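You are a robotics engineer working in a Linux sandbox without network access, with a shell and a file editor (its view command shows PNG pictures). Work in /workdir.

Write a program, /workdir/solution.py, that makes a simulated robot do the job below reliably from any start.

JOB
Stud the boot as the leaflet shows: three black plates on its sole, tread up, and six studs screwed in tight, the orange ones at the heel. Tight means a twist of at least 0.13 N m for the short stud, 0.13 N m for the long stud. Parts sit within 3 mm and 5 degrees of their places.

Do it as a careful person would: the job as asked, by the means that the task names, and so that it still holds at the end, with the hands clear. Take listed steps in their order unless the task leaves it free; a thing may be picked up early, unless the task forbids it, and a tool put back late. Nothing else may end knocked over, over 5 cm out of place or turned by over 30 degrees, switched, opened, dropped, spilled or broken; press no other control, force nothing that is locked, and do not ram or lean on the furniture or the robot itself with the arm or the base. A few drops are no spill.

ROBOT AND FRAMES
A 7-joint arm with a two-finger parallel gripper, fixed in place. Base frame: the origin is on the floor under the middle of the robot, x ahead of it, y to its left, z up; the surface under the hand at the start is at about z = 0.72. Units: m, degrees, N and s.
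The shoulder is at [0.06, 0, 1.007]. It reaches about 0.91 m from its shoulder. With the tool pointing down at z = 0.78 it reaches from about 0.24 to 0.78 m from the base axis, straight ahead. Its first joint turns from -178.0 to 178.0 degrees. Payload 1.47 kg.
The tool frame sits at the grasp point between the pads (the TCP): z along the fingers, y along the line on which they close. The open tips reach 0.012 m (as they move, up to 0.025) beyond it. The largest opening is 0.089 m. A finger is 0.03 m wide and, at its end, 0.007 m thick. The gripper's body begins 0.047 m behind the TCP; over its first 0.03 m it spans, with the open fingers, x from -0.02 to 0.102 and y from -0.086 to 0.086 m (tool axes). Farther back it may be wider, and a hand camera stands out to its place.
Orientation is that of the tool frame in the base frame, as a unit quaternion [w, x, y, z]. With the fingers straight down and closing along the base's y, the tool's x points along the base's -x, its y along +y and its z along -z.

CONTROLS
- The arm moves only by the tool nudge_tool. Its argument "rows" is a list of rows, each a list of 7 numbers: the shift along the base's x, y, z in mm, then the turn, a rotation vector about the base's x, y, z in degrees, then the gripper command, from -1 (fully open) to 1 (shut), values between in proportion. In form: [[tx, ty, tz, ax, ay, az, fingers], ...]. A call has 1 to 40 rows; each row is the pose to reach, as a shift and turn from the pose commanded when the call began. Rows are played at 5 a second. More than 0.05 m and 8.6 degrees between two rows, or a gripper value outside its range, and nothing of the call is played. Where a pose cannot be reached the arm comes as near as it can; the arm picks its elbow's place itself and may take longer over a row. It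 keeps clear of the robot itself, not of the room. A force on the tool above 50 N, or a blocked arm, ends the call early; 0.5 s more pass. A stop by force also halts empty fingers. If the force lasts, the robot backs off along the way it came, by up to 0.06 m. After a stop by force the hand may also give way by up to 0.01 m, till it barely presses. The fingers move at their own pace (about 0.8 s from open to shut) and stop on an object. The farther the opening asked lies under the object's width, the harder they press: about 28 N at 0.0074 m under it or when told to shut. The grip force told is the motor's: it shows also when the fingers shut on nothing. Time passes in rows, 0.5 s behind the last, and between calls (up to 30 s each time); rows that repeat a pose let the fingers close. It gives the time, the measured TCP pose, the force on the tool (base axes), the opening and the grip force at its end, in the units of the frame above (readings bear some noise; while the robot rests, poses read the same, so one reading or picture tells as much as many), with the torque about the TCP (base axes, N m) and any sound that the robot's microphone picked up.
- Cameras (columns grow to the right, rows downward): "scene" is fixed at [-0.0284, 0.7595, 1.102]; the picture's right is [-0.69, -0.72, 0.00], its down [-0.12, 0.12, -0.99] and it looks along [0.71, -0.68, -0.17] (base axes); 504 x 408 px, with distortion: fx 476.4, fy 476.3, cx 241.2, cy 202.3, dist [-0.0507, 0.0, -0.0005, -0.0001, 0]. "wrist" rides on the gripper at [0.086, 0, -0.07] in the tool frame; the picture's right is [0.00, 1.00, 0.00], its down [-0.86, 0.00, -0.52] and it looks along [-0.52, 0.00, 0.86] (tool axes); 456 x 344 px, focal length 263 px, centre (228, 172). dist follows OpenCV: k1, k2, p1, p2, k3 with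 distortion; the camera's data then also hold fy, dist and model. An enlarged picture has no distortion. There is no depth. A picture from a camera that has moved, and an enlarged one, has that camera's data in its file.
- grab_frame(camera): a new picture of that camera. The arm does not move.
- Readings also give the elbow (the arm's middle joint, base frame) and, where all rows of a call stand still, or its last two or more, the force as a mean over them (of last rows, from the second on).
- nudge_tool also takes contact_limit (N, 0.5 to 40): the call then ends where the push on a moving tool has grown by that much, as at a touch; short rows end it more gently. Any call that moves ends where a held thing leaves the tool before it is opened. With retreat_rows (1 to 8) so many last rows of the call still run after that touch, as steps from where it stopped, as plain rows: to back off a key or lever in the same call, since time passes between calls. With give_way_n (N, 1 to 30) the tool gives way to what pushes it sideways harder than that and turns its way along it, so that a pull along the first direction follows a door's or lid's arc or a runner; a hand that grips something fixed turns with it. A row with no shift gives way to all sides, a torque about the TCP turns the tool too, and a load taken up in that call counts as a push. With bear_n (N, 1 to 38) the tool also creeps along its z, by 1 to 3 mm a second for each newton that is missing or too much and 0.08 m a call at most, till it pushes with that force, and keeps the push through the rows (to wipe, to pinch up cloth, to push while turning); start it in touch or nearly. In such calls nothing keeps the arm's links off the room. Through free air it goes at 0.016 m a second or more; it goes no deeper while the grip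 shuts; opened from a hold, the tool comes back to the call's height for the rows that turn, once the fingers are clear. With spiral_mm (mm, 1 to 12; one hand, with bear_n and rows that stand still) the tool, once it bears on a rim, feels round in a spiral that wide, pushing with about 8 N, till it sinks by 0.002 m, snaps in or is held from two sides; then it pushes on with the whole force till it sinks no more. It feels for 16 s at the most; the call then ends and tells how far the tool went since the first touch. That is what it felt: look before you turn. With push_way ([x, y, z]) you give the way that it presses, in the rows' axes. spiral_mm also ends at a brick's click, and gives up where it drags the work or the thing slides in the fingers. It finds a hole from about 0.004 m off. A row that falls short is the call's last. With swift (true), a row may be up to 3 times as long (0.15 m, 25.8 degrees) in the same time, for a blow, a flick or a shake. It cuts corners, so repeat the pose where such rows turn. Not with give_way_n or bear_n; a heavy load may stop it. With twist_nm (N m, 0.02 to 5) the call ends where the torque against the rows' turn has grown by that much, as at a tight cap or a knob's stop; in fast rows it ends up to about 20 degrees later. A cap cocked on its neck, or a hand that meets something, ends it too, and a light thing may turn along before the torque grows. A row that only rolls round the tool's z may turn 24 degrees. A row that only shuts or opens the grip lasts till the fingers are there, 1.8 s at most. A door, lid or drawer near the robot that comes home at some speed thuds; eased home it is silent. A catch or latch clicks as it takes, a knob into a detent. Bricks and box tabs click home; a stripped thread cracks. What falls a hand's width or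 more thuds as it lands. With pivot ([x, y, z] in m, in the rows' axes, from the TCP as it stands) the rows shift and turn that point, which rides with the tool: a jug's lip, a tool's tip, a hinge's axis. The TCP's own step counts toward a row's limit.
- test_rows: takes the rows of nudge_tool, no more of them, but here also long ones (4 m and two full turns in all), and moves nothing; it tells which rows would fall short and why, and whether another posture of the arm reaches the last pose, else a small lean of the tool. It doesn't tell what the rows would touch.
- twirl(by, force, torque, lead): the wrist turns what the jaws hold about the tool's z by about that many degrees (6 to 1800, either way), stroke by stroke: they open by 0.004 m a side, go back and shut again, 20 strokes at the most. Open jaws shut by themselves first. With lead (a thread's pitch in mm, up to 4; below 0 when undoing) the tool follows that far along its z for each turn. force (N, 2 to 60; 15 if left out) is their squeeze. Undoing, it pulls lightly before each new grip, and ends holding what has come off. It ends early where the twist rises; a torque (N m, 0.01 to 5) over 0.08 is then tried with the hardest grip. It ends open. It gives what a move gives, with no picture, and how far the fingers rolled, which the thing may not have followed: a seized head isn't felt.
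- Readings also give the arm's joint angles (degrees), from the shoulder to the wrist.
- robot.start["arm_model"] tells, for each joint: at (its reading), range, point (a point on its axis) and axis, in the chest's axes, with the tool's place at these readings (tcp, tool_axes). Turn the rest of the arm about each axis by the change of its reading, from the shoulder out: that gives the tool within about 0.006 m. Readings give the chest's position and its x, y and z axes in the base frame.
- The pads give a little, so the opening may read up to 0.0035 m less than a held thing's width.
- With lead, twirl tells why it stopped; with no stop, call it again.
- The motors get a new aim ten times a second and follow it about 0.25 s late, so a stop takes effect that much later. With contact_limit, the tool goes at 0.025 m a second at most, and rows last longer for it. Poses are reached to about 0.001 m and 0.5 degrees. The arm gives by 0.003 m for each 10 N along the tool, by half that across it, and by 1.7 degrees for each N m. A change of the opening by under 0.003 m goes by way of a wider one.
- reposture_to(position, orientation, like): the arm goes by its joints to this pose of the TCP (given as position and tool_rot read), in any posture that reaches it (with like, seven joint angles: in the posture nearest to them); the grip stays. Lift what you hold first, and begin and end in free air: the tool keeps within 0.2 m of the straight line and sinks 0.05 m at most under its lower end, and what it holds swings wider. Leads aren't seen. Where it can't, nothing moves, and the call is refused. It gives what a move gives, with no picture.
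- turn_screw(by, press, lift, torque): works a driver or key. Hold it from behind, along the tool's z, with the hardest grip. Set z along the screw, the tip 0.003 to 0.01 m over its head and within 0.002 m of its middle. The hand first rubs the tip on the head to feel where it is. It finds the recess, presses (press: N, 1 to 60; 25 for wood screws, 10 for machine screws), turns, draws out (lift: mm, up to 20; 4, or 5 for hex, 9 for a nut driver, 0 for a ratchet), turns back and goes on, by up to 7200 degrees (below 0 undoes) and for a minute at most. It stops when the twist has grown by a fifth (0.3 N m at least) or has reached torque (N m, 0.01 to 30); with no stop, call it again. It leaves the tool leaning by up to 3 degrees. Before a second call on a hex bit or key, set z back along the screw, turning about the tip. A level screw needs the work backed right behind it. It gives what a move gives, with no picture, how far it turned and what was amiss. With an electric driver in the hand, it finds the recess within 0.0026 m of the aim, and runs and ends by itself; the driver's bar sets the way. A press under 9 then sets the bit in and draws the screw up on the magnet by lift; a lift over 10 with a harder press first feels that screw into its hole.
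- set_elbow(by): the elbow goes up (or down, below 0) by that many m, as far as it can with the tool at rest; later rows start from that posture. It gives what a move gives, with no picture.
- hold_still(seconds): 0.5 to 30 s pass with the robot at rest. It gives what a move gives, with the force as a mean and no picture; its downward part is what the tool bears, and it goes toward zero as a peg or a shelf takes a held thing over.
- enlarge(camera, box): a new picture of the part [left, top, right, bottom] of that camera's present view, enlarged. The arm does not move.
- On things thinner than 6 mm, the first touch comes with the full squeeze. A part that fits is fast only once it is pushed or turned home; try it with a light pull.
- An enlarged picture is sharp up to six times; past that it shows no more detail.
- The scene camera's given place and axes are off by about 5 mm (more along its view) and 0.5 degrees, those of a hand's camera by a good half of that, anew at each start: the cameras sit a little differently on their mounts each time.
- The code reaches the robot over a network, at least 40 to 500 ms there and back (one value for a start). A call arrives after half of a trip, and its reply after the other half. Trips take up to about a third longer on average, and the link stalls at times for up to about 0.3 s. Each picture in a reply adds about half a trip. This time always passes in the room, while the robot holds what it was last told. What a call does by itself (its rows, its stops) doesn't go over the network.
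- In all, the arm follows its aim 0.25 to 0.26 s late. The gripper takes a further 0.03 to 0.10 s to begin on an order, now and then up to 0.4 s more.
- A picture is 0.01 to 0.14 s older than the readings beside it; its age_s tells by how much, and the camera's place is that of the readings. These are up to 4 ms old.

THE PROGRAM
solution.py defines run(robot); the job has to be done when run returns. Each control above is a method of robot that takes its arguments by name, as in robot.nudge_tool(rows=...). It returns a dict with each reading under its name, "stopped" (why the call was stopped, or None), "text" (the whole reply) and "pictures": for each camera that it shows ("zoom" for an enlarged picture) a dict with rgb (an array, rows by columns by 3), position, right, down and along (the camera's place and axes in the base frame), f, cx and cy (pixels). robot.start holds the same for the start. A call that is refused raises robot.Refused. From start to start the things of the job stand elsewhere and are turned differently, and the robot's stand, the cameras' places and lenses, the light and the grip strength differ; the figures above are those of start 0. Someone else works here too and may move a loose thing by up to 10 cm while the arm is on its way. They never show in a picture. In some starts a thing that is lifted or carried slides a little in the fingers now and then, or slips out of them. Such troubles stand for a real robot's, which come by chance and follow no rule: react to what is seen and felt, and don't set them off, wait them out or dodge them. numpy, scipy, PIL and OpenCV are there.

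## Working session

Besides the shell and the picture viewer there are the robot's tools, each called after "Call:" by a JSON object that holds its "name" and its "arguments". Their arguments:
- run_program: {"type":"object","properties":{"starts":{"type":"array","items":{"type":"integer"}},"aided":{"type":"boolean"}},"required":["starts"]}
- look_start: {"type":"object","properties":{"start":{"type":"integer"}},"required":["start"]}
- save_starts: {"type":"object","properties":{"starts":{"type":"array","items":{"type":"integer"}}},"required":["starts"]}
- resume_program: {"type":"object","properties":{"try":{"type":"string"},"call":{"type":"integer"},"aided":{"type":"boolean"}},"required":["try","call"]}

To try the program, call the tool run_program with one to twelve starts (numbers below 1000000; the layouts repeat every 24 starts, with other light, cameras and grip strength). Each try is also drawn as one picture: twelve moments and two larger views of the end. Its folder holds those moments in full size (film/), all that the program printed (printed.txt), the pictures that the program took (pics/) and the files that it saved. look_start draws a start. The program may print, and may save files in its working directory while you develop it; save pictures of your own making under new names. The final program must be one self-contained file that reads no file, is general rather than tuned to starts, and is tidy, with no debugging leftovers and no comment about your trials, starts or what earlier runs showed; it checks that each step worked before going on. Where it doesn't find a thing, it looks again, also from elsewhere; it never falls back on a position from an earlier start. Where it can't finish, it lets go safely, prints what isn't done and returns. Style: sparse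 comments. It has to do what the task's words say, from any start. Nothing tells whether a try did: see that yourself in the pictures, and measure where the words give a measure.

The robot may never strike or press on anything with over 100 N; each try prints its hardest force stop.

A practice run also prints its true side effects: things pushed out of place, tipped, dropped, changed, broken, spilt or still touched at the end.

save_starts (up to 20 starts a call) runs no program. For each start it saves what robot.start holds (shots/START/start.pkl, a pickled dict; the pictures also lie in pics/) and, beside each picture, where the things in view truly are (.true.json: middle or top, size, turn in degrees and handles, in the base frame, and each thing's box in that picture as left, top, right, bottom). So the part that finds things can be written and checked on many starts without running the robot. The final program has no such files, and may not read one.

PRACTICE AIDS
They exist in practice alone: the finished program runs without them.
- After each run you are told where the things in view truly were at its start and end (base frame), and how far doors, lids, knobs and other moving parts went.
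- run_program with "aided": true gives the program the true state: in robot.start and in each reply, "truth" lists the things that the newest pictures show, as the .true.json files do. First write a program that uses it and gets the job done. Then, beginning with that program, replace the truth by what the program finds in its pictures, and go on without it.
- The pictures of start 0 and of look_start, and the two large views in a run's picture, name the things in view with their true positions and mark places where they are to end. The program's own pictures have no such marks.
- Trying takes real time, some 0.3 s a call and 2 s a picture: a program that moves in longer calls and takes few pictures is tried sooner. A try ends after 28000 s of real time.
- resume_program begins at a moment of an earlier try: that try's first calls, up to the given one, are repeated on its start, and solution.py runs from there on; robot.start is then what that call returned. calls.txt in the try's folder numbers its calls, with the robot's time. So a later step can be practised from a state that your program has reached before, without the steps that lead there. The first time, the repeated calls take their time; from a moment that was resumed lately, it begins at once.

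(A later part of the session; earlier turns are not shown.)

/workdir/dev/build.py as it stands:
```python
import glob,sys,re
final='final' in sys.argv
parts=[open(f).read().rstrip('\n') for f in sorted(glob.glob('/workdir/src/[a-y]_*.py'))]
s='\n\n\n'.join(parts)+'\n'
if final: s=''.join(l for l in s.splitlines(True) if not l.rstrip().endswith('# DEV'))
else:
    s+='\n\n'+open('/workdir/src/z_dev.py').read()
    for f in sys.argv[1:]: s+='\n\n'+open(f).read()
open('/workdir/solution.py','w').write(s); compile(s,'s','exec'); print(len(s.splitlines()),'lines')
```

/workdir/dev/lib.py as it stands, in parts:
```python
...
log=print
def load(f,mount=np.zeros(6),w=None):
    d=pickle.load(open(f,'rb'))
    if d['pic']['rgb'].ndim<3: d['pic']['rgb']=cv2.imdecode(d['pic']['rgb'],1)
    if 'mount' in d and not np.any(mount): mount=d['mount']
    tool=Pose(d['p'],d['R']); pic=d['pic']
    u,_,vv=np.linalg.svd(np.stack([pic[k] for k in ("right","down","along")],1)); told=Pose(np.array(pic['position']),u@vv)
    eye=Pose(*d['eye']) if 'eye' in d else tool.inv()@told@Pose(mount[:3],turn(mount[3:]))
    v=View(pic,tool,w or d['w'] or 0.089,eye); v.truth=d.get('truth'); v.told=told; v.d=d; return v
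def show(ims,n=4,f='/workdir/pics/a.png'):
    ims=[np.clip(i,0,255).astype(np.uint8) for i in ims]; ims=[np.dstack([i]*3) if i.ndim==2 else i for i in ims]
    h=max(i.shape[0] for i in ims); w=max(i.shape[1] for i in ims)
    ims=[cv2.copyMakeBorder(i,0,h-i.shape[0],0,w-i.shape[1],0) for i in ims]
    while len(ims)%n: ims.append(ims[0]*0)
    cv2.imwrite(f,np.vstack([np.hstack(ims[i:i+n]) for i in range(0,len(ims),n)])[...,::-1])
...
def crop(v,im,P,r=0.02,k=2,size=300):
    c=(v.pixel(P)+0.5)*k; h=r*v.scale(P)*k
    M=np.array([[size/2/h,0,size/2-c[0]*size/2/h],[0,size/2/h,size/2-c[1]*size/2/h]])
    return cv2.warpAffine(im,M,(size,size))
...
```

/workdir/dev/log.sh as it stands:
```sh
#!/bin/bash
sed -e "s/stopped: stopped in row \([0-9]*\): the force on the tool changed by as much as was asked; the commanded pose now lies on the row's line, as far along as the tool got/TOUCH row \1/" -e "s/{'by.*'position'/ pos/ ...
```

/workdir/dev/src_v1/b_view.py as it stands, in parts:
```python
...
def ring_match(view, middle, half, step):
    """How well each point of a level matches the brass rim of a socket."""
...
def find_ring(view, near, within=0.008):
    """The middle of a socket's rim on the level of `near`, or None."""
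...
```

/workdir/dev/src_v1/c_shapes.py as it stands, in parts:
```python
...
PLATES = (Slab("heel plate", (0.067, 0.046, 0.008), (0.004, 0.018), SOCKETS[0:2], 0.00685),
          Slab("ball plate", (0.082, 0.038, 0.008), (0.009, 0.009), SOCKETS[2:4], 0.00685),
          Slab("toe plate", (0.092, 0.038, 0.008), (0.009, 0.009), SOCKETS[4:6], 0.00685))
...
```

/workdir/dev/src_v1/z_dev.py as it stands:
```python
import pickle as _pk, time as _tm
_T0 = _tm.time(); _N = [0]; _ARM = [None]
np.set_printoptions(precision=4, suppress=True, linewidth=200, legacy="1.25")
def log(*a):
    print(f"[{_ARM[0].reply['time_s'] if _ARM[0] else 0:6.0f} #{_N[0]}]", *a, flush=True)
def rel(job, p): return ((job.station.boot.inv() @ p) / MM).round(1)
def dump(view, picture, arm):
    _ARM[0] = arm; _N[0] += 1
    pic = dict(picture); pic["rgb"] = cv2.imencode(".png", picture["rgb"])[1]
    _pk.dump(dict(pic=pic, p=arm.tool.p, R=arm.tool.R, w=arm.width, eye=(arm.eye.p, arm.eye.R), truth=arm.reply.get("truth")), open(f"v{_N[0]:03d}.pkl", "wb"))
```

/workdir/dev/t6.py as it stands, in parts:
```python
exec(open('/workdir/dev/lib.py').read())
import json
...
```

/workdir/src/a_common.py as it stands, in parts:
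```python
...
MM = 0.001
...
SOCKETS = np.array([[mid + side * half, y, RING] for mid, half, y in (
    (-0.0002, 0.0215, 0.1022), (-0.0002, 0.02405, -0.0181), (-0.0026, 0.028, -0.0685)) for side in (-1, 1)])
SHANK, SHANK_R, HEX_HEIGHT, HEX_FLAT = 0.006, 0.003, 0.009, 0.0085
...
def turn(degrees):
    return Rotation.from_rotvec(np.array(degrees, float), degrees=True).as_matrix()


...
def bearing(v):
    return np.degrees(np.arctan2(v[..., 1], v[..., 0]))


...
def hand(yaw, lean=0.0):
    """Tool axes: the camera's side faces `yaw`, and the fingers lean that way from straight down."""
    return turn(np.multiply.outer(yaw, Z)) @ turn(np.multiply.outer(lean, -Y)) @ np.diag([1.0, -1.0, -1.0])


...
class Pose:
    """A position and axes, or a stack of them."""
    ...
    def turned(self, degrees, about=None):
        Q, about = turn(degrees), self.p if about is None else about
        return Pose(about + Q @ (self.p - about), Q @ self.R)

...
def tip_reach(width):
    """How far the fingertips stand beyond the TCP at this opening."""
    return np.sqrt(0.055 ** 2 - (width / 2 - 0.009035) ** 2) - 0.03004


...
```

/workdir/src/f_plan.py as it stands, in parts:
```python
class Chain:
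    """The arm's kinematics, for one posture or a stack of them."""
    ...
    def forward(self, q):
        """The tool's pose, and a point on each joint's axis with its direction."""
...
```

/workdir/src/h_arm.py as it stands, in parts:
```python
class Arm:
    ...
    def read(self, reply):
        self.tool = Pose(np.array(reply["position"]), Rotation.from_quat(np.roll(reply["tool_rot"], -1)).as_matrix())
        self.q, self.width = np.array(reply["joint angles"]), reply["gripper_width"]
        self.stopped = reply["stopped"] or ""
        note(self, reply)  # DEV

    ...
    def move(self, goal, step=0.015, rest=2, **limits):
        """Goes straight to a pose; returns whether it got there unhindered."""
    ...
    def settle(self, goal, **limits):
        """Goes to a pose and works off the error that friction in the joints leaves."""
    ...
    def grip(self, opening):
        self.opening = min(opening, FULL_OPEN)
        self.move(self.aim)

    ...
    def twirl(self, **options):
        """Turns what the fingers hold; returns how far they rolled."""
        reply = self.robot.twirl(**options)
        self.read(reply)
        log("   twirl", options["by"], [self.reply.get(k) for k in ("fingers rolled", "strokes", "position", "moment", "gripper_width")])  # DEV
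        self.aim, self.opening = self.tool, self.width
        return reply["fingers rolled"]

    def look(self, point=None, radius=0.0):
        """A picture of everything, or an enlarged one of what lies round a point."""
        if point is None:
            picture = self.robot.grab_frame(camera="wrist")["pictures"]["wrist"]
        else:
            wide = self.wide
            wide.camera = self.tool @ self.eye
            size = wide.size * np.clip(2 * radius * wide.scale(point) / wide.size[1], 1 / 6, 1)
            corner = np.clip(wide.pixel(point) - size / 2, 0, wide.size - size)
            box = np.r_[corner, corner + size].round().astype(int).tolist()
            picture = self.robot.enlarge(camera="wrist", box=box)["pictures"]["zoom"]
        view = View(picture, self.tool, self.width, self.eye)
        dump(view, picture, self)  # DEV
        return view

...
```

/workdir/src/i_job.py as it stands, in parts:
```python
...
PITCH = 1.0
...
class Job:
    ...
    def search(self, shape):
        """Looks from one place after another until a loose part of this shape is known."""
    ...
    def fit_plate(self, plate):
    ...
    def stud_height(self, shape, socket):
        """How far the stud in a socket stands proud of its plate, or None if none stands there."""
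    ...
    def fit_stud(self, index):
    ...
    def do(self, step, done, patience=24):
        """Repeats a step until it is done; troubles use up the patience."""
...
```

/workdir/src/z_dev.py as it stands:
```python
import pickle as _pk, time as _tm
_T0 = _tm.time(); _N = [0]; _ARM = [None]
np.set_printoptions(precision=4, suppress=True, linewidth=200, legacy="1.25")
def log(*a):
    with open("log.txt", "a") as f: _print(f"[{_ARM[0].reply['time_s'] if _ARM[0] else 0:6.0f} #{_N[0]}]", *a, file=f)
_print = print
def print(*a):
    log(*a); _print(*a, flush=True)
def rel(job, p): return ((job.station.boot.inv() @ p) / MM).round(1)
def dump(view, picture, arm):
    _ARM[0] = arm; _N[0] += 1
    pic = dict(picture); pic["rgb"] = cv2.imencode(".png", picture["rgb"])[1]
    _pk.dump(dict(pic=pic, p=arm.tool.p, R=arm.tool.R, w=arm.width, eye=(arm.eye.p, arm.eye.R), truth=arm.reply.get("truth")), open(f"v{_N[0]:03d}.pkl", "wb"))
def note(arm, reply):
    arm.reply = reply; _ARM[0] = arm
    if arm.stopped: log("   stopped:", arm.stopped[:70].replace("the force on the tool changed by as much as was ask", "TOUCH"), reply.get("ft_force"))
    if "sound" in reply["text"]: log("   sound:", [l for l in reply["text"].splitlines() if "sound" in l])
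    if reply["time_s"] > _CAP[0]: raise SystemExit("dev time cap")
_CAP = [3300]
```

```bash
cd /workdir
for s in 37 41 44 43; do echo == $s; grep -E "probe" runs/016_start$s/log.txt | grep -o "('heel '[^)]*)" | uniq -c; grep -E "  stud " runs/016_start$s/log.txt; done; bash dev/log.sh runs/015_start42 | sed -n '/\[ 5[3-9][0-9] /,/\[ 7[6-9][0-9] /p' | head -90; head -30 runs/015_start42/calls.txt | cut -c1-200
```

```text
== 37
     20 ('heel ', -90.0, 0, 0.897)
     14 ('heel ', -91.0, 0, 0.897)
[   261 #42]   stud [0.  0.  4.5] [66.17  0.71]
[   303 #43]   stud [ 0.  -0.   2.6] [64.48  0.69]
[   355 #44]   stud [-0.   0.   0.5] [71.9   0.74]
[   372 #45]   stud [0.  0.  0.2] [72.58  0.75]
[   693 #57]   stud [0.  0.  4.5] [72.96  0.75]
[   736 #58]   stud [-0.1  0.1  2.5] [63.24  0.69]
[   783 #59]   stud [-0.   0.   0.8] [75.28  0.76]
[   797 #60]   stud [0.  0.  0.7] [75.49  0.77]
== 41
      5 ('heel ', -90.0, 0, 0.897)
     29 ('heel ', -91.0, 0, 0.897)
[   204 #30]   stud [0.1 0.1 4.2] [69.85  0.73]
[   247 #31]   stud [ 0. -0.  2.] [72.23  0.75]
[   295 #32]   stud [-0.   0.1  1. ] [71.9   0.75]
[   312 #33]   stud [0.  0.1 0.6] [76.63  0.77]
[   607 #42]   stud [0.1 0.1 4.3] [76.76  0.77]
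[   651 #43]   stud [ 0.1 -0.   2.2] [70.9   0.73]
[   699 #44]   stud [-0.   0.1  0.2] [79.78  0.79]
[   712 #45]   stud [0.  0.2 0.8] [74.18  0.76]
== 44
     10 ('heel ', -90.0, 0, 0.897)
     24 ('heel ', -91.0, 0, 0.897)
[   233 #34]   stud [0.1 0.1 4.5] [70.29  0.73]
[   273 #35]   stud [ 0.2 -0.1  2.2] [64.58  0.7 ]
[   323 #36]   stud [-0.   0.2  1.2] [67.04  0.71]
[   336 #37]   stud [0.  0.2 1. ] [70.94  0.74]
[   588 #45]   stud [0.2 0.1 4.2] [61.15  0.67]
[   631 #46]   stud [ 0.2 -0.1  2.6] [64.81  0.7 ]
[   680 #47]   stud [-0.1  0.2  0.7] [62.95  0.68]
[   696 #48]   stud [0.  0.3 0.9] [59.12  0.67]
== 43
[   196 #39]   stud [0.  0.1 3.7] [70.85  0.75]
[   237 #40]   stud [0.  0.  2.2] [67.03  0.72]
[   285 #41]   stud [-0.   0.1  0.8] [62.01  0.69]
[   298 #42]   stud [-0.  -0.1  1. ] [62.01  0.69]
[   517 #46]   stud [-0.1 -0.1  4. ] [66.98  0.72]
[   560 #47]   stud [ 0.1 -0.   2.4] [73.26  0.76]
[   608 #48]   stud [-0.  -0.   0.9] [69.22  0.74]
[   621 #49]   stud [-0.  -0.1  0.8] [67.1   0.72]
[ 531 #51] at grasp [-0.3 -0.5 0.1] width 0.0172
[ 534 #52] in hand [ 0.5 -0.2 0. ] [-0.5 0.3 0.5] [42.67 0.64] 0.0172
[ 534 #52] carry lay_down [-206.8 -307.6 29.6] 52 [ 10. 17. 1. 138. -51. 66. 155.]
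[ 544 #53] in hand [-0.1 -0. 0. ] [-0.1 0.5 0.1] [44.96 0.67] 0.0167
[ 544 #53] carry lay_down [-206.9 -307.8 29.7] 51 [ 10. 16. 1. 138. -51. 65. 155.]
[ 551 #53] stopped: stopped in row 9: TOUCHe [0.6, 0.6, 0.0]
[ 556 #54] inspect [-210.4 -320. 11.3] ('long stud', 103, [-205.8, -321.8, 8.5]), 67)
[ 556 #54] grasp long stud t103 [-205.8 -321.8 8.5] cost 11.4 w20 play 4.5 slant 90 lean 13 z -2.5 [ -29. 22. -2. 121. -159. -41. -114.]
[ 571 #55] inspect [-205.8 -321.8 8.5] ('long stud', 103, [-206.3, -322.7, 8.5]), 67)
[ 571 #55] grasp long stud t103 [-206.3 -322.7 8.5] cost 9.7 w20 play 4.5 slant 90 lean 13 z -2.5 [ -29. 22. -2. 121. -159. -41. -114.]
[ 578 #55] settle [-0.5 0.1 0.3] 0.15
[ 581 #55] at grasp [-0.5 -0.1 0.7] width 0.0184
[ 584 #56] in hand [0.9 0.3 0.1] [ 1.1 0.6 -1. ] [43.39 0.61] 0.0175
[ 584 #56] carry stand_in_hole [ -41.9 -225.2 45.9] 74 [ -21. 67. -0. 58. 43. 116. -145.]
[ 584 #56] REFUSED [ -30. 22. -2. 122. -159. -40. -114.] [ -25. 9. -1. 90. -58. 38. -129.]
[ 591 #56] stopped: the held thing left the tool; the commanded pose is now the measured o [0.2, -1.5, 4.6]
[ 591 #56] posture off [ -27. 15. -1. 106. -109. -1. -122.] [ -28.2 22.6 -3.7 107.3 -135.8 -30.6 -114. ]
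[ 591 #56] Trouble: the long stud slipped out
[ 599 #58] inspect [ -17.7 -363.4 19. ] ('long stud', 103, [ -10.6, -369.6, 8.5]), -6)
[ 599 #58] Trouble: no long stud can be gripped
[ 606 #60] inspect [ -17.7 -363.4 19. ] ('long stud', 103, [ -10.6, -369.6, 8.5]), -6)
[ 606 #60] Trouble: no long stud can be gripped
[ 612 #62] inspect [ 58.3 -127.4 19. ] None
[ 612 #63] inspect [ 46.3 -373.4 19. ] ('short stud', 45, [ 52.3, -380.1, 9.5]), 101)
[ 664 #70] inspect [ -25. -125. 190.] None
[ 664 #71] inspect [-25. -75. 190.] None
[ 664 #72] inspect [-25. -25. 190.] None
[ 664 #73] inspect [-25. 25. 190.] None
[ 664 #74] inspect [-25. 75. 190.] ('long stud', 0, [-21.8, 99.7, 198.8]), 45)
[ 664 #75] inspect [-25. 125. 190.] ('long stud', 0, [-21.4, 103.7, 190.9]), 44)
[ 664 #76] inspect [ 25. -125. 190.] None
[ 664 #77] inspect [ 25. -75. 190.] None
[ 664 #78] inspect [ 25. -25. 190.] None
[ 664 #79] inspect [ 25. 25. 190.] None
[ 664 #80] inspect [ 25. 75. 190.] None
[ 664 #81] inspect [ 25. 125. 190.] None
[ 664 #81] Trouble: no long stud was found
[ 680 #83] inspect [ -16.8 -363.5 19. ] ('long stud', 103, [ -11.2, -369.4, 8.5]), -6)
[ 680 #84] inspect [ 11.2 -177.5 19. ] ('short stud', 90, [ 10.5, -173.5, 19.5]), 9)
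[ 680 #85] inspect [ -92.8 -227.5 19. ] ('short stud', 0, [ -99.1, -218.1, 22. ]), 13)
[ 680 #86] inspect [ 119.2 -321.5 19. ] ('short stud', 0, [ 125.9, -323.9, 22. ]), 46)
[ 680 #87] inspect [ 43.2 -371.5 19. ] ('short stud', 45, [ 51.7, -380. , 9.5]), 100)
[ 680 #87] grasp long stud t103 [ -11.2 -369.4 8.5] cost 11.1 w20 play 4.5 slant 95 lean 8 z -3.9 [-16. 23. -0. 119. 3. 30. 168.]
[ 698 #88] inspect [ -11.2 -369.4 8.5] ('long stud', 103, [ -10.3, -370. , 8.5]), -7)
[ 698 #88] grasp long stud t103 [ -10.3 -370. 8.5] cost 9.8 w20 play 4.5 slant 95 lean 8 z -3.9 [-16. 23. -0. 119. 3. 30. 168.]
[ 704 #88] settle [ 0. -0.1 -0.3] 0.23
[ 708 #88] at grasp [-0.1 -0.1 -0. ] width 0.0196
[ 711 #89] in hand [ 0.4 -0. 0.1] [ 0.3 0.5 -0.3] [58.69 0.68] 0.0196
[ 711 #89] carry stand_in_hole [ -50.1 -224.7 45.9] 74 [ -26. 46. -0. 99. 60. 91. -149.]
[ 723 #90] in hand [ 0.3 -0. -0. ] [ 0.1 -0.1 -0. ] [63.56 0.72] 0.0196
[ 723 #90] carry lay_down [-202. 4.5 29.4] 8 [ 33. 12. -0. 133. 1. 43. 3.]
[ 728 #90] REFUSED [ -28. 32. 2. 113. 59. 90. -149.] [ 33. -2. -0. 147. 1. 43. 3.]
[ 733 #90] posture off [ 33. -2. -0. 147. 1. 43. 3.] [ 16.9 -2. 16.2 147.2 1.6 43.2 1.7]
[ 736 #91] in hand [-0.4 0.1 0.1] [ 0.4 0.8 -0.4] [59.02 0.69] 0.0196
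[ 736 #91] carry stand_in_hole [ -50.2 -224.9 45.9] 74 [ -26. 46. -0. 99. 60. 91. -149.]
[ 740 #91] REFUSED [ 31. -2. 2. 147. 0. 44. 3.] [ -26. 32. -0. 113. 60. 91. -149.]
[ 749 #92] in hand [ 0.2 -0. -0. ] [-0.1 -0.2 0.2] [62.15 0.71] 0.0196
[ 749 #92] carry stand_in_hole [ -50.1 -224.9 45.9] 74 [ -26. 46. -0. 99. 60. 91. -149.]
[ 759 #92] settle [ 0.4 -0.9 0.7] 0.25
[ 761 #92] lowered [ 0.5 -0.9 -0.3] of 2.8
1 4.2 s reposture_to
2 5.5 s nudge_tool
3 5.8 s grab_frame
4 8.2 s reposture_to
5 9.4 s nudge_tool
6 9.8 s enlarge
7 11.9 s reposture_to
8 13.2 s nudge_tool
9 13.6 s enlarge
10 15.2 s reposture_to
11 16.5 s nudge_tool
12 16.8 s enlarge
13 18.8 s reposture_to
14 20.0 s nudge_tool
15 20.4 s enlarge
16 22.8 s reposture_to
17 24.1 s nudge_tool
18 24.5 s enlarge
19 27.8 s reposture_to
20 29.1 s nudge_tool
21 29.4 s enlarge
22 31.6 s reposture_to
23 32.9 s nudge_tool
24 33.3 s enlarge
25 36.9 s reposture_to
26 38.1 s nudge_tool
27 38.5 s enlarge
28 40.6 s reposture_to
29 41.9 s nudge_tool
30 42.3 s enlarge
```

```bash
cd /workdir && python3 - <<'E'
import pickle,glob
for d in ['016_start37','016_start41','014_start28']:
    last=None
    for f in sorted(glob.glob(f'runs/{d}/v*.pkl')):
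        t=pickle.load(open(f,'rb'))['truth'] or []
        b=[(x['centre'],x['yaw']) for x in t if x['name'].startswith('boot on')]
        if b and b!=last: print(d,f[-8:],b); last=b
E
bash dev/log.sh runs/014_start28 | grep -nE "#(2[0-9]|3[0-9])\]" | head -60
```

```text
016_start37 v001.pkl [([0.605, 0.02, 0.818], -90.0)]
016_start41 v001.pkl [([0.605, 0.02, 0.818], -90.0)]
014_start28 v001.pkl [([0.605, 0.02, 0.818], -90.0)]
014_start28 v044.pkl [([0.604, 0.02, 0.818], -90.0)]
014_start28 v046.pkl [([0.605, 0.02, 0.818], -90.0)]
014_start28 v093.pkl [([0.606, 0.021, 0.818], -90.0)]
014_start28 v099.pkl [([0.605, 0.02, 0.818], -90.0)]
014_start28 v105.pkl [([0.606, 0.02, 0.818], -90.0)]
014_start28 v115.pkl [([0.606, 0.021, 0.818], -90.0)]
014_start28 v116.pkl [([0.606, 0.02, 0.818], -90.0)]
22:[ 127 #20] inspect [ 85.3 237.9 25. ] ('ball plate', 0, [ 85.3, 237.9, 25. ]), 90)
23:[ 127 #20] grasp ball plate t0 [ 85.3 237.9 25. ] cost 0.1 w38 play 4.5 slant 0 lean 0 z -1.5 [ 22. 52. -0. 65. 0. 63. -68.]
24:[ 135 #20] settle [ 0.5 -0.1 0.1] 0.19
25:[ 138 #20] at grasp [ 0.3 0.3 -0.2] width 0.0382
26:[ 142 #21] in hand [-1. -0. -1.1] [ 0.7 -0.3 -0.2] [166.08 0.86] 0.0382
27:[ 142 #21] carry seat [ 0.6 -17.9 201.9] 1 [ 0. 15. 0. 99. -1. 66. 1.]
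28:[ 148 #22] in hand [ 0. 0. -0.1] [ 0.3 0.1 -0. ] [149.99 0.81] 0.0382
29:[ 148 #22] carry seat [ 0.6 -17.7 201.9] 1 [ 1. 15. 0. 99. -1. 66. 1.]
30:[ 155 #22] settle [-0.2 0.3 0.1] 0.34
31:[ 157 #22] lowered [-0.5 -0.6 -0.8] of 5.1
32:[ 162 #23] seated? ball plate [-0.4 -0.1 -0.3] [-0.1 -0.2 -0.1] [208.97 0.85]
33:[ 162 #23] grasp toe plate t0 [-74.7 239.8 25. ] cost 1.2 w38 play 4.5 slant 0 lean 0 z -1.5 [ 29. 24. 0. 112. -0. 44. -59.]
34:[ 170 #24] inspect [-74.7 239.8 25. ] ('toe plate', 0, [-74.4, 240. , 25. ]), 88)
35:[ 170 #24] grasp toe plate t0 [-74.4 240. 25. ] cost 0.1 w38 play 4.5 slant 0 lean 0 z -1.5 [ 29. 24. -0. 112. 0. 44. -59.]
36:[ 180 #24] settle [-0.4 -0.3 -0. ] 0.08
37:[ 183 #24] at grasp [ 0.4 -0.8 0.2] width 0.0379
38:[ 186 #25] in hand [0.2 0.1 0.4] [-0.1 -0.3 -0.1] [184.69 0.87] 0.0379
39:[ 186 #25] carry seat [ -3.2 -68.4 201.9] 0 [ -5. 14. -0. 100. 0. 66. -5.]
40:[ 195 #26] in hand [ 0.1 -0. -0.2] [-0.1 0.3 -0.1] [181.75 0.86] 0.0379
41:[ 195 #26] carry seat [ -3.2 -68.5 201.9] 0 [-5. 14. -0. 99. 0. 66. -5.]
42:[ 204 #26] settle [ 0.1 0.3 -0.8] 0.13
43:[ 206 #26] lowered [-0. 0.5 5.3] of 5.8
44:[ 209 #26] stopped: stopped in row 3: it sank and bears again, or is held from two sides; [0.5, -0.8, 0.8]
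45:[ 209 #26] felt [-0.4 -0.4 -1. ]
46:[ 214 #27] seated? toe plate [-0.3 0.3 -0.8] [ 1.7 -0.2 0.1] [226.94 0.86]
47:[ 220 #29] inspect [ 153.2 -242.7 19. ] ('long stud', 103, [ 167. , -243.9, 8.5]), 172)
48:[ 220 #30] inspect [ -28.8 -330.7 19. ] ('long stud', 0, [ -29.5, -331.3, 24.8]), 15)
49:[ 220 #31] inspect [ -36.8 -176.7 19. ] ('short stud', 90, [ -36.9, -174.3, 19.5]), -34)
50:[ 220 #32] inspect [ 23.2 -180.7 19. ] ('short stud', 0, [ 22.6, -179.3, 22. ]), 56)
51:[ 220 #33] inspect [ 59.2 -306.7 19. ] ('short stud', 0, [ 63.7, -312.4, 22. ]), 28)
52:[ 220 #34] inspect [ 15.2 -272.7 19. ] ('short stud', 0, [ 11.6, -272.3, 28. ]), 5)
53:[ 220 #34] grasp long stud t0 [ -29.5 -331.3 24.8] cost 1.3 w17 play 4.5 slant 0 lean 0 z 1.0 [-31. 35. 0. 94. 0. 51. -76.]
54:[ 240 #35] inspect [ -29.5 -331.3 24.8] ('long stud', 0, [ -29.6, -331.4, 24.8]), 16)
55:[ 240 #35] grasp long stud t0 [ -29.6 -331.4 24.8] cost 0.2 w17 play 4.5 slant 0 lean 0 z 1.0 [-31. 35. 0. 94. -0. 51. -77.]
56:[ 251 #35] settle [-0.1 -0.4 -0.4] 0.49
57:[ 254 #35] at grasp [-0.4 -0.3 0.3] width 0.0167
58:[ 258 #36] in hand [ 0. -0. -0.] [ 0.3 -0.4 -0.4] [44.19 0.7 ] 0.0167
59:[ 258 #36] carry screw [-22. 102.1 217.2] 0 [ 13. 13. 0. 101. 0. 66. 1.]
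60:[ 265 #37] in hand [ 0.9 0.1 -0. ] [-0.5 -0.1 0.5] [39.44 0.65] 0.0167
61:[ 265 #37] carry screw [-22.9 102. 217.2] 0 [ 13. 13. 0. 101. 0. 66. 1.]
62:[ 274 #37] stopped: stopped in row 2: TOUCHe [-0.1, 0.1, -0.2]
63:[ 274 #37] settle [ 0.4 0. -1.7] 0.37
65:[ 277 #37] carry screw [-22.8 102.7 217.2] 0 [ 13. 13. 0. 101. 0. 66. 31.]
66:[ 280 #38] in hand [0.3 0. 0. ] [-0.1 0.1 0.1] [44.56 0.69] 0.0167
67:[ 280 #38] carry stand_in_hole [ -51.5 -209. 49.2] 0 [-22. 24. -0. 114. 0. 42. 8.]
68:[ 288 #39] in hand [-0.1 0. -0. ] [ 0.1 -0.3 -0.1] [48.1 0.72] 0.0167
69:[ 288 #39] carry stand_in_hole [ -51.5 -209. 49.2] 1 [-22. 23. -0. 114. 0. 41. 8.]
70:[ 298 #39] settle [-0.1 0.7 0.4] 0.41
71:[ 301 #39] lowered [ 0.3 -0.9 0.8] of 5.8
```

```bash
cd /workdir && cat >> dev/lib.py <<'E'
import re
def runlog(d):
    return open(d+'/log.txt').read() if os.path.exists(d+'/log.txt') else open(d+'/printed.txt').read()
def bootof(d):
    m=re.search(r'#(\d+)\] boot \[([^\]]*)\] (\S+)',runlog(d)); return Pose(np.array(m[2].split(),float),turn(float(m[3])*Z))
E
cat > /tmp/a.py <<'E'
exec(open('/workdir/dev/lib.py').read())
ims=[];E=[]
for d in sorted(glob.glob('runs/01[45]_start*')):
    t=runlog(d); boot=bootof(d); out=[]
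    for n,name in re.findall(r'#(\d+)\]\s+seated\? (\w+)',t):
        v=load(f'{d}/v{int(n):03d}.pkl'); k=['heel','ball','toe'].index(name)
        for j in (2*k,2*k+1):
            s=boot@SOCKETS[j]; r=find_ring(v,s,0.004); m=ring_match(v,s,0.004,0.0002)[0].max()
            out.append(f"{m:.2f} "+(str(((r-s)[:2]/MM).round(1)) if r is not None else 'None'))
            if j in (0,5): ims.append(crop(v,v.rgb.astype(np.uint8),s,0.012,1,120))
    print(d[5:],*out)
show(ims,12)
E
python3 /tmp/a.py
```

```text
014_start24 0.86 [-0.2 -0. ] 0.85 [-0.2  0.1] 0.90 [-0.2  0.2] 0.86 [-0.3  0.2] 0.89 [-0.3  0.1] 0.85 [-0.1  0.1]
014_start25 0.87 [-0.3  0.3] 0.84 [-0.2  0.3] 0.93 [-0.  -0.1] 0.84 [-0.  -0.1] 0.92 [-0.1  0.1] 0.81 [-0.1  0.2]
014_start26 0.84 [-0.7  0.1] 0.85 [-0.7  0.2] 0.77 [-0.  0.] 0.70 [ 0.1 -0.2] 0.85 [0.5 0.1] 0.83 [0.3 0.1]
014_start27 0.89 [-0.  -0.3] 0.81 [-0.  -0.3] 0.78 [-0.1 -0.1] 0.76 [-0.  -0.3] 0.91 [-0.3 -0.2] 0.85 [-0.2 -0.2]
014_start28 0.89 [ 0.  -0.1] 0.83 [ 0.1 -0.1] 0.92 [ 0.  -0.2] 0.85 [-0.1 -0.1] 0.89 [0.1 0.1] 0.83 [0.1 0.2]
014_start29 0.85 [-0.3 -0. ] 0.85 [-0.2  0.2] 0.90 [-0.5  0. ] 0.86 [-0.5  0.1] 0.89 [-0.4 -0.1] 0.85 [-0.2 -0.1]
014_start30 0.85 [-0.3  0.4] 0.80 [-0.1  0.4] 0.91 [-0.1  0.2] 0.84 [-0.1  0.2] 0.88 [-0.3  0. ] 0.82 [-0.2 -0. ]
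014_start31 0.83 [0.1 0.4] 0.81 [0.1 0.4] 0.89 [0.1 0.1] 0.84 [0.1 0.1] 0.87 [-0.2 -0.1] 0.82 [-0.1 -0.2]
014_start32 0.84 [-0.1  0.2] 0.82 [-0.1  0.1] 0.94 [-0.   0.1] 0.84 [-0.   0.1] 0.94 [-0.3 -0.1] 0.82 [-0.3 -0.2]
014_start33 0.91 [-0.3  0.2] 0.80 [-0.3  0.2] 0.72 [0.1 0.4] 0.69 [0.3 0.1] 0.91 [0.2 0.3] 0.84 [0.1 0.3]
014_start34 0.91 [-0.4  0.3] 0.83 [-0.3  0.3] 0.75 [-0.2  0.3] 0.74 [-0.1  0. ] 0.91 [-0.3  0.2] 0.84 [-0.3  0.1]
014_start35 0.85 [-0.5  0.1] 0.83 [-0.3  0.2] 0.89 [-0.2  0.1] 0.84 [-0.1  0.1] 0.89 [-0.3  0.3] 0.84 [-0.2  0.2]
015_start36 0.82 [-0.7 -0. ] 0.84 [-0.4 -0. ] 0.87 [-0.2 -0. ] 0.82 [-0.1 -0.1] 0.91 [0.  0.2] 0.84 [-0.  0.]
015_start37
015_start38 0.89 [-0.3  0.1] 0.84 [-0.2  0.3] 0.88 [-0.1  0.1] 0.88 [-0.2  0.2] 0.86 [-0.3  0.1] 0.87 [-0.3  0.1]
015_start39
015_start40 0.92 [0.3 0.1] 0.80 [0.3 0.1] 0.94 [-0.   0.1] 0.86 [-0.   0.2] 0.91 [ 0.1 -0.2] 0.84 [ 0.1 -0.2]
015_start41 0.85 [-0.5  0.3] 0.83 [-0.4  0.5] 0.91 [-0.5 -0.1] 0.86 [-0.4  0.1] 0.91 [-0.2  0. ] 0.83 [-0.1  0.1]
015_start42 0.90 [-0.4  0.2] 0.84 [-0.3  0.3] 0.76 [0.1 0.6] 0.70 [0.3 0.4] 0.94 [-0.2  0.4] 0.85 [-0.1  0.2]
015_start43 0.92 [-0.2  0.1] 0.82 [-0.1  0.3] 0.74 [-0.1  0.1] 0.69 [ 0.2 -0.1] 0.89 [0.  0.2] 0.87 [0.1 0.1]
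015_start44
015_start45 0.81 [-0.3  0.2] 0.82 [-0.2  0.2] 0.86 [-0.1 -0. ] 0.82 [-0.2 -0. ] 0.90 [-0.4 -0.3] 0.82 [-0.3 -0.3]
015_start46 0.87 [-0.5 -0.2] 0.82 [-0.3 -0. ] 0.94 [-0.2 -0. ] 0.86 [-0.3 -0. ] 0.91 [-0.3 -0.2] 0.86 [-0.3 -0.1]
015_start47 0.88 [-0.2  0. ] 0.84 [-0.1  0.2] 0.89 [-0.2  0.1] 0.85 [-0.3  0.1] 0.87 [-0.3  0.1] 0.80 [-0.2  0.2]
```

View /workdir/pics/a.png

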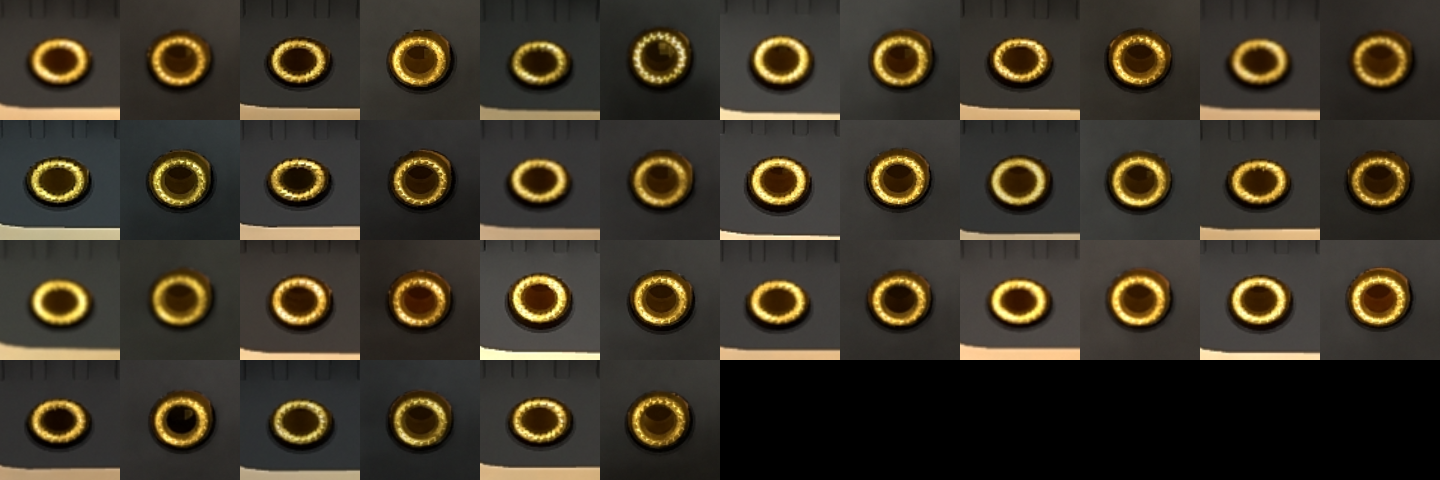

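```bash
cd /workdir && cat dev/t6.py; cat > /tmp/a.py <<'E'
exec(open('/workdir/dev/lib.py').read())
start=pickle.load(open('shots/0/start.pkl','rb')); ch=Chain(start); boot=bootof('runs/015_start42')
a=np.array([-30,22,-2,122,-159,-40,-114.]); b=np.array([-25,9,-1,90,-58,38,-129.])
for q in list(np.linspace(a,b,9))+[np.array([-28.2,22.6,-3.7,107.3,-135.8,-30.6,-114.])]:
    t=ch.forward(q)[0]; print(q.round(),((t.p-boot.p)/MM).round(),t.R[:,2].round(2))
E
python3 /tmp/a.py; sed -n '/^1[6-9][0-9] /p' runs/015_start42/calls.txt | tr '\n' ';'
```

```text
exec(open('/workdir/dev/lib.py').read())
import json
def layout(s):
    T={}
    for f in glob.glob(f'/workdir/shots/{s}/pics/*.true.json'):
        d=json.load(open(f)); d=d if isinstance(d,list) else d.get('things',d)
        for t in d: T[(t['name'],tuple(np.round(t['centre'],3)))]=t
    T=list(T.values()); B=np.round((np.array([t for t in T if t['name']=='heel plate'][0]['centre'])-[0.005,0.245,0])/0.005)*0.005; B[2]=0.72
    st=Station(Pose(B,np.eye(3)))
    for t in T:
        c=np.array(t['centre'])
        if t['name'].endswith('plate'):
            sh=[p for p in PLATES if p.name==t['name']][0]; st.parts.append(Sighting(sh,sh.resting(c,turn((t['yaw']+90)*Z),0.741)))
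        elif t['name'].endswith('stud'):
            sh=LONG if t['name'][0]=='l' else SHORT; tilt=min(sh.tilts,key=lambda a:abs(a-t['tilt']))
            R=turn((t['yaw']+90*(0<tilt<180))*Z)@turn(tilt*Y)
            lv=min((0.72,0.731,0.737),key=lambda l:abs((sh.resting(c,R,l)@sh.middle)[2]-c[2]))
            st.parts.append(Sighting(sh,sh.resting(c,R,lv)))
    return st,Chain(pickle.load(open(f'/workdir/shots/{s}/start.pkl','rb')))
if __name__=='__main__':
  for s in map(int,sys.argv[1:]):
    st,ch=layout(s); pl=Planner(ch,st); now=np.array([0,-10,0,100,0,80,0.]); print('start',s,st.boot.p)
    for part in list(st.parts):
        t0=time.time(); g=plan_grasp(pl,part,now); t1=time.time()
        head=f'  {part.shape.name:10s} t{part.tilt:3.0f} {((part.middle-st.boot.p)*1000).round().astype(int)}'
        if g is None: print(head,'NO PLAN'); continue
        lean=angle(g.way.goal.R[:,2],-Z); keep=st.parts; st.parts=[p for p in keep if p is not part]
        r0=None
        if isinstance(part.shape,Slab): kind='seat'; w=plan_seat(pl,g,g.way.posture)
        elif ready_to_screw(g.grip): kind='socket'; w=plan_socket(pl,g,st.boot@SOCKETS[5]+0.001*Z,g.way.posture)
        else:
            kind='hole'; w=plan_hole(pl,g,g.way.posture)
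            if w is None: kind='ground' if np.isinf(into_hole(g.grip,g.width)[2]) else 'GROUND!'; w=plan_ground(pl,g,part.middle,g.way.posture)
        r=w and pl.route(g.way.posture,w.posture,g.boxes()); st.parts=keep
        r0=pl.route(now,g.way.posture,hand_boxes(g.width,g.play))
        print(head,f'c{g.cost:4.1f} w{g.width*1000:.0f} play{g.play*1000:.0f} lean{lean:3.0f} slant{slant(g.grip):4.0f}',g.way.posture.round().astype(int),r0 and len(r0),kind,w and (round(angle(w.goal.R[:,2],-Z)),w.posture.round().astype(int)),r and len(r),f'{t1-t0:.1f}s {time.time()-t1:.1f}s')
[ -30.   22.   -2.  122. -159.  -40. -114.] [-215. -336.   73.] [ 0.09  0.2  -0.98]
[ -29.   20.   -2.  118. -146.  -30. -116.] [-119. -356.  101.] [ 0.36  0.1  -0.93]
[ -29.   19.   -2.  114. -134.  -20. -118.] [ -36. -388.  151.] [ 0.58 -0.05 -0.82]
[ -28.   17.   -2.  110. -121.  -11. -120.] [  28. -428.  218.] [ 0.71 -0.23 -0.67]
[ -28.   16.   -2.  106. -108.   -1. -122.] [  67. -471.  291.] [ 0.75 -0.4  -0.53]
[ -27.   14.   -1.  102.  -96.    9. -123.] [  82. -513.  363.] [ 0.72 -0.56 -0.42]
[ -26.   12.   -1.   98.  -83.   18. -125.] [  77. -549.  426.] [ 0.63 -0.69 -0.36]
[ -26.   11.   -1.   94.  -71.   28. -127.] [  57. -575.  473.] [ 0.52 -0.77 -0.37]
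[ -25.    9.   -1.   90.  -58.   38. -129.] [  31. -587.  505.] [ 0.42 -0.79 -0.44]
[ -28.   23.   -4.  107. -136.  -31. -114.] [ -34. -381.  157.] [ 0.54  0.06 -0.84]
160 279.1 s reposture_to;161 281.1 s nudge_tool;162 281.5 s enlarge;163 286.0 s nudge_tool;164 287.9 s nudge_tool;165 289.4 s nudge_tool;166 291.1 s nudge_tool;167 292.6 s nudge_tool;168 294.5 s nudge_tool;169 294.8 s enlarge;170 299.4 s reposture_to;171 302.0 s reposture_to;172 303.2 s reposture_to;173 304.5 s nudge_tool;174 304.9 s enlarge;175 309.0 s nudge_tool;176 310.6 s nudge_tool;177 311.9 s nudge_tool;178 313.2 s nudge_tool;179 315.5 s nudge_tool;180 317.2 s nudge_tool;181 318.7 s nudge_tool;182 320.4 s nudge_tool;183 320.8 s enlarge;184 326.2 s nudge_tool;185 327.8 s reposture_to;186 329.1 s nudge_tool;187 329.5 s enlarge;188 334.2 s nudge_tool;189 336.1 s nudge_tool;190 337.6 s nudge_tool;191 339.3 s nudge_tool;192 340.7 s nudge_tool;193 342.6 s nudge_tool;194 343.0 s enlarge;195 347.5 s reposture_to;196 350.2 s reposture_to;197 351.7 s nudge_tool;198 352.0 s enlarge;199 355.6 s nudge_tool;
```

```bash
cd /workdir && python3 - <<'E'
p='src/h_arm.py'; s=open(p).read()
s=s.replace('''    def look(self, point=None''','''    def twist(self):
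        """The torque against a clockwise turn, as the mean of several readings at rest."""
        return np.mean([self.robot.hold_still(seconds=0.5)["moment"][2] for _ in range(5)])

    def look(self, point=None''')
open(p,'w').write(s)
p='src/z_dev.py'; s=open(p).read()
s=s.replace('''    if "sound" in reply["text"]: log("   sound:", [l for l in reply["text"].splitlines() if "sound" in l])''','''    odd = [l for l in reply["text"].splitlines() if l.split(":")[0] not in _KNOWN]
    if odd: log("   sound/odd:", odd)''')
s+='''_KNOWN = {"time_s", "position", "tool_rot", "ft_force", "mean force", "moment", "gripper_width", "grip_force", "joint angles", "elbow", "chest position", "chest axes", "stopped", "fingers rolled", "strokes", ""}
'''
open(p,'w').write(s)
E
cat > dev/x5.py <<'E'
def yaw(arm, socket):
    arm.robot.grab_frame(camera="wrist"); r = arm.robot.hold_still(seconds=0.5)
    return [t["yaw"] for t in r["truth"] if np.linalg.norm(np.array(t.get("centre", [0,0,0]))[:2] - socket[:2]) < 0.005]
def wrench(self, steps):
    arm, twists, widths = self.arm, [], []
    idle = arm.twist()
    arm.grip(0); widths.append(arm.width)
    for step in steps:
        arm.move(arm.aim.turned(-step * Z), rest=1)
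        twists.append(arm.twist() - idle); widths.append(arm.width)
        if arm.width > 2 * HEX_FLAT + 0.0012: break
    f = arm.reply["grip_force"]
    arm.grip(0.026)
    log("   probe", round(idle, 3), np.round(twists, 3), (np.array(widths) / MM).round(1), f, round(bearing(arm.tool.R[:, 0]), 1))
def tighten(self, shape, socket):
    arm, height = self.arm, SHANK - MM
    log("   probe begin", round(bearing(arm.tool.R[:, 0]), 1), yaw(arm, socket))
    for stage in range(8):
        rolled = arm.twirl(by=640, lead=PITCH, torque=0.2); snug = "torque" in arm.stopped
        seen = self.stud_height(shape, socket)
        height = height - rolled / 360 * PITCH * MM if seen is None else seen
        arm.settle(Pose(socket + (max(height, 0.001) + 0.0045 + tip_reach(2 * HEX_FLAT)) * Z, hand(bearing(arm.tool.R[:, 0]))), contact_limit=5)
        if snug: break
    log("   probe snug", round(bearing(arm.tool.R[:, 0]), 1), yaw(arm, socket))
    for k in range(4):
        tips = (0.0055, 0.0055, 0.0033, 0.0033)[k] if len(self.fitted) == 1 else 0.0033
        arm.settle(Pose(socket + (tips + tip_reach(2 * HEX_FLAT)) * Z, hand(bearing(arm.tool.R[:, 0]) + (9 if k else 0))), contact_limit=5)
        wrench(self, (7, 3, 2, 2, 2, 2, 3, 3, 4, 4, 4) if k == 0 else (2, 2, 2, 2, 3, 3, 3, 3)); log("   probe yaw", tips, yaw(arm, socket))
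    for k in range(2):
        arm.settle(Pose(socket + (0.0045 + tip_reach(2 * HEX_FLAT)) * Z, hand(bearing(arm.tool.R[:, 0]) + (0 if k else 9))), contact_limit=5)
        arm.twirl(by=60, lead=PITCH, torque=0.3); log("   probe twirl", arm.stopped[:20], yaw(arm, socket))
    return True
Job.tighten = tighten
def work(self):
    self.do(self.find_station, lambda: self.calibrated, 6)
    k = 0 if self.station.boot.p[1] < 0.1 else 1
    self.do(lambda: self.fit_plate(PLATES[k]), lambda: PLATES[k] in self.fitted)
    for index in (2 * k, 2 * k + 1):
        self.do(lambda: self.fit_stud(index), lambda: index in self.fitted)
Job.work = work
E
python3 dev/build.py dev/x5.py; for d in runs/01[45]_start*; do python3 - $d <<'E'
import sys,re
E
done; grep -h "grip_force" runs/016*/log.txt | sort | uniq -c | head -3
```

```text
1618 lines
     15 grip_force: 0.0
     20 grip_force: 0.1
      1 grip_force: 0.2
```

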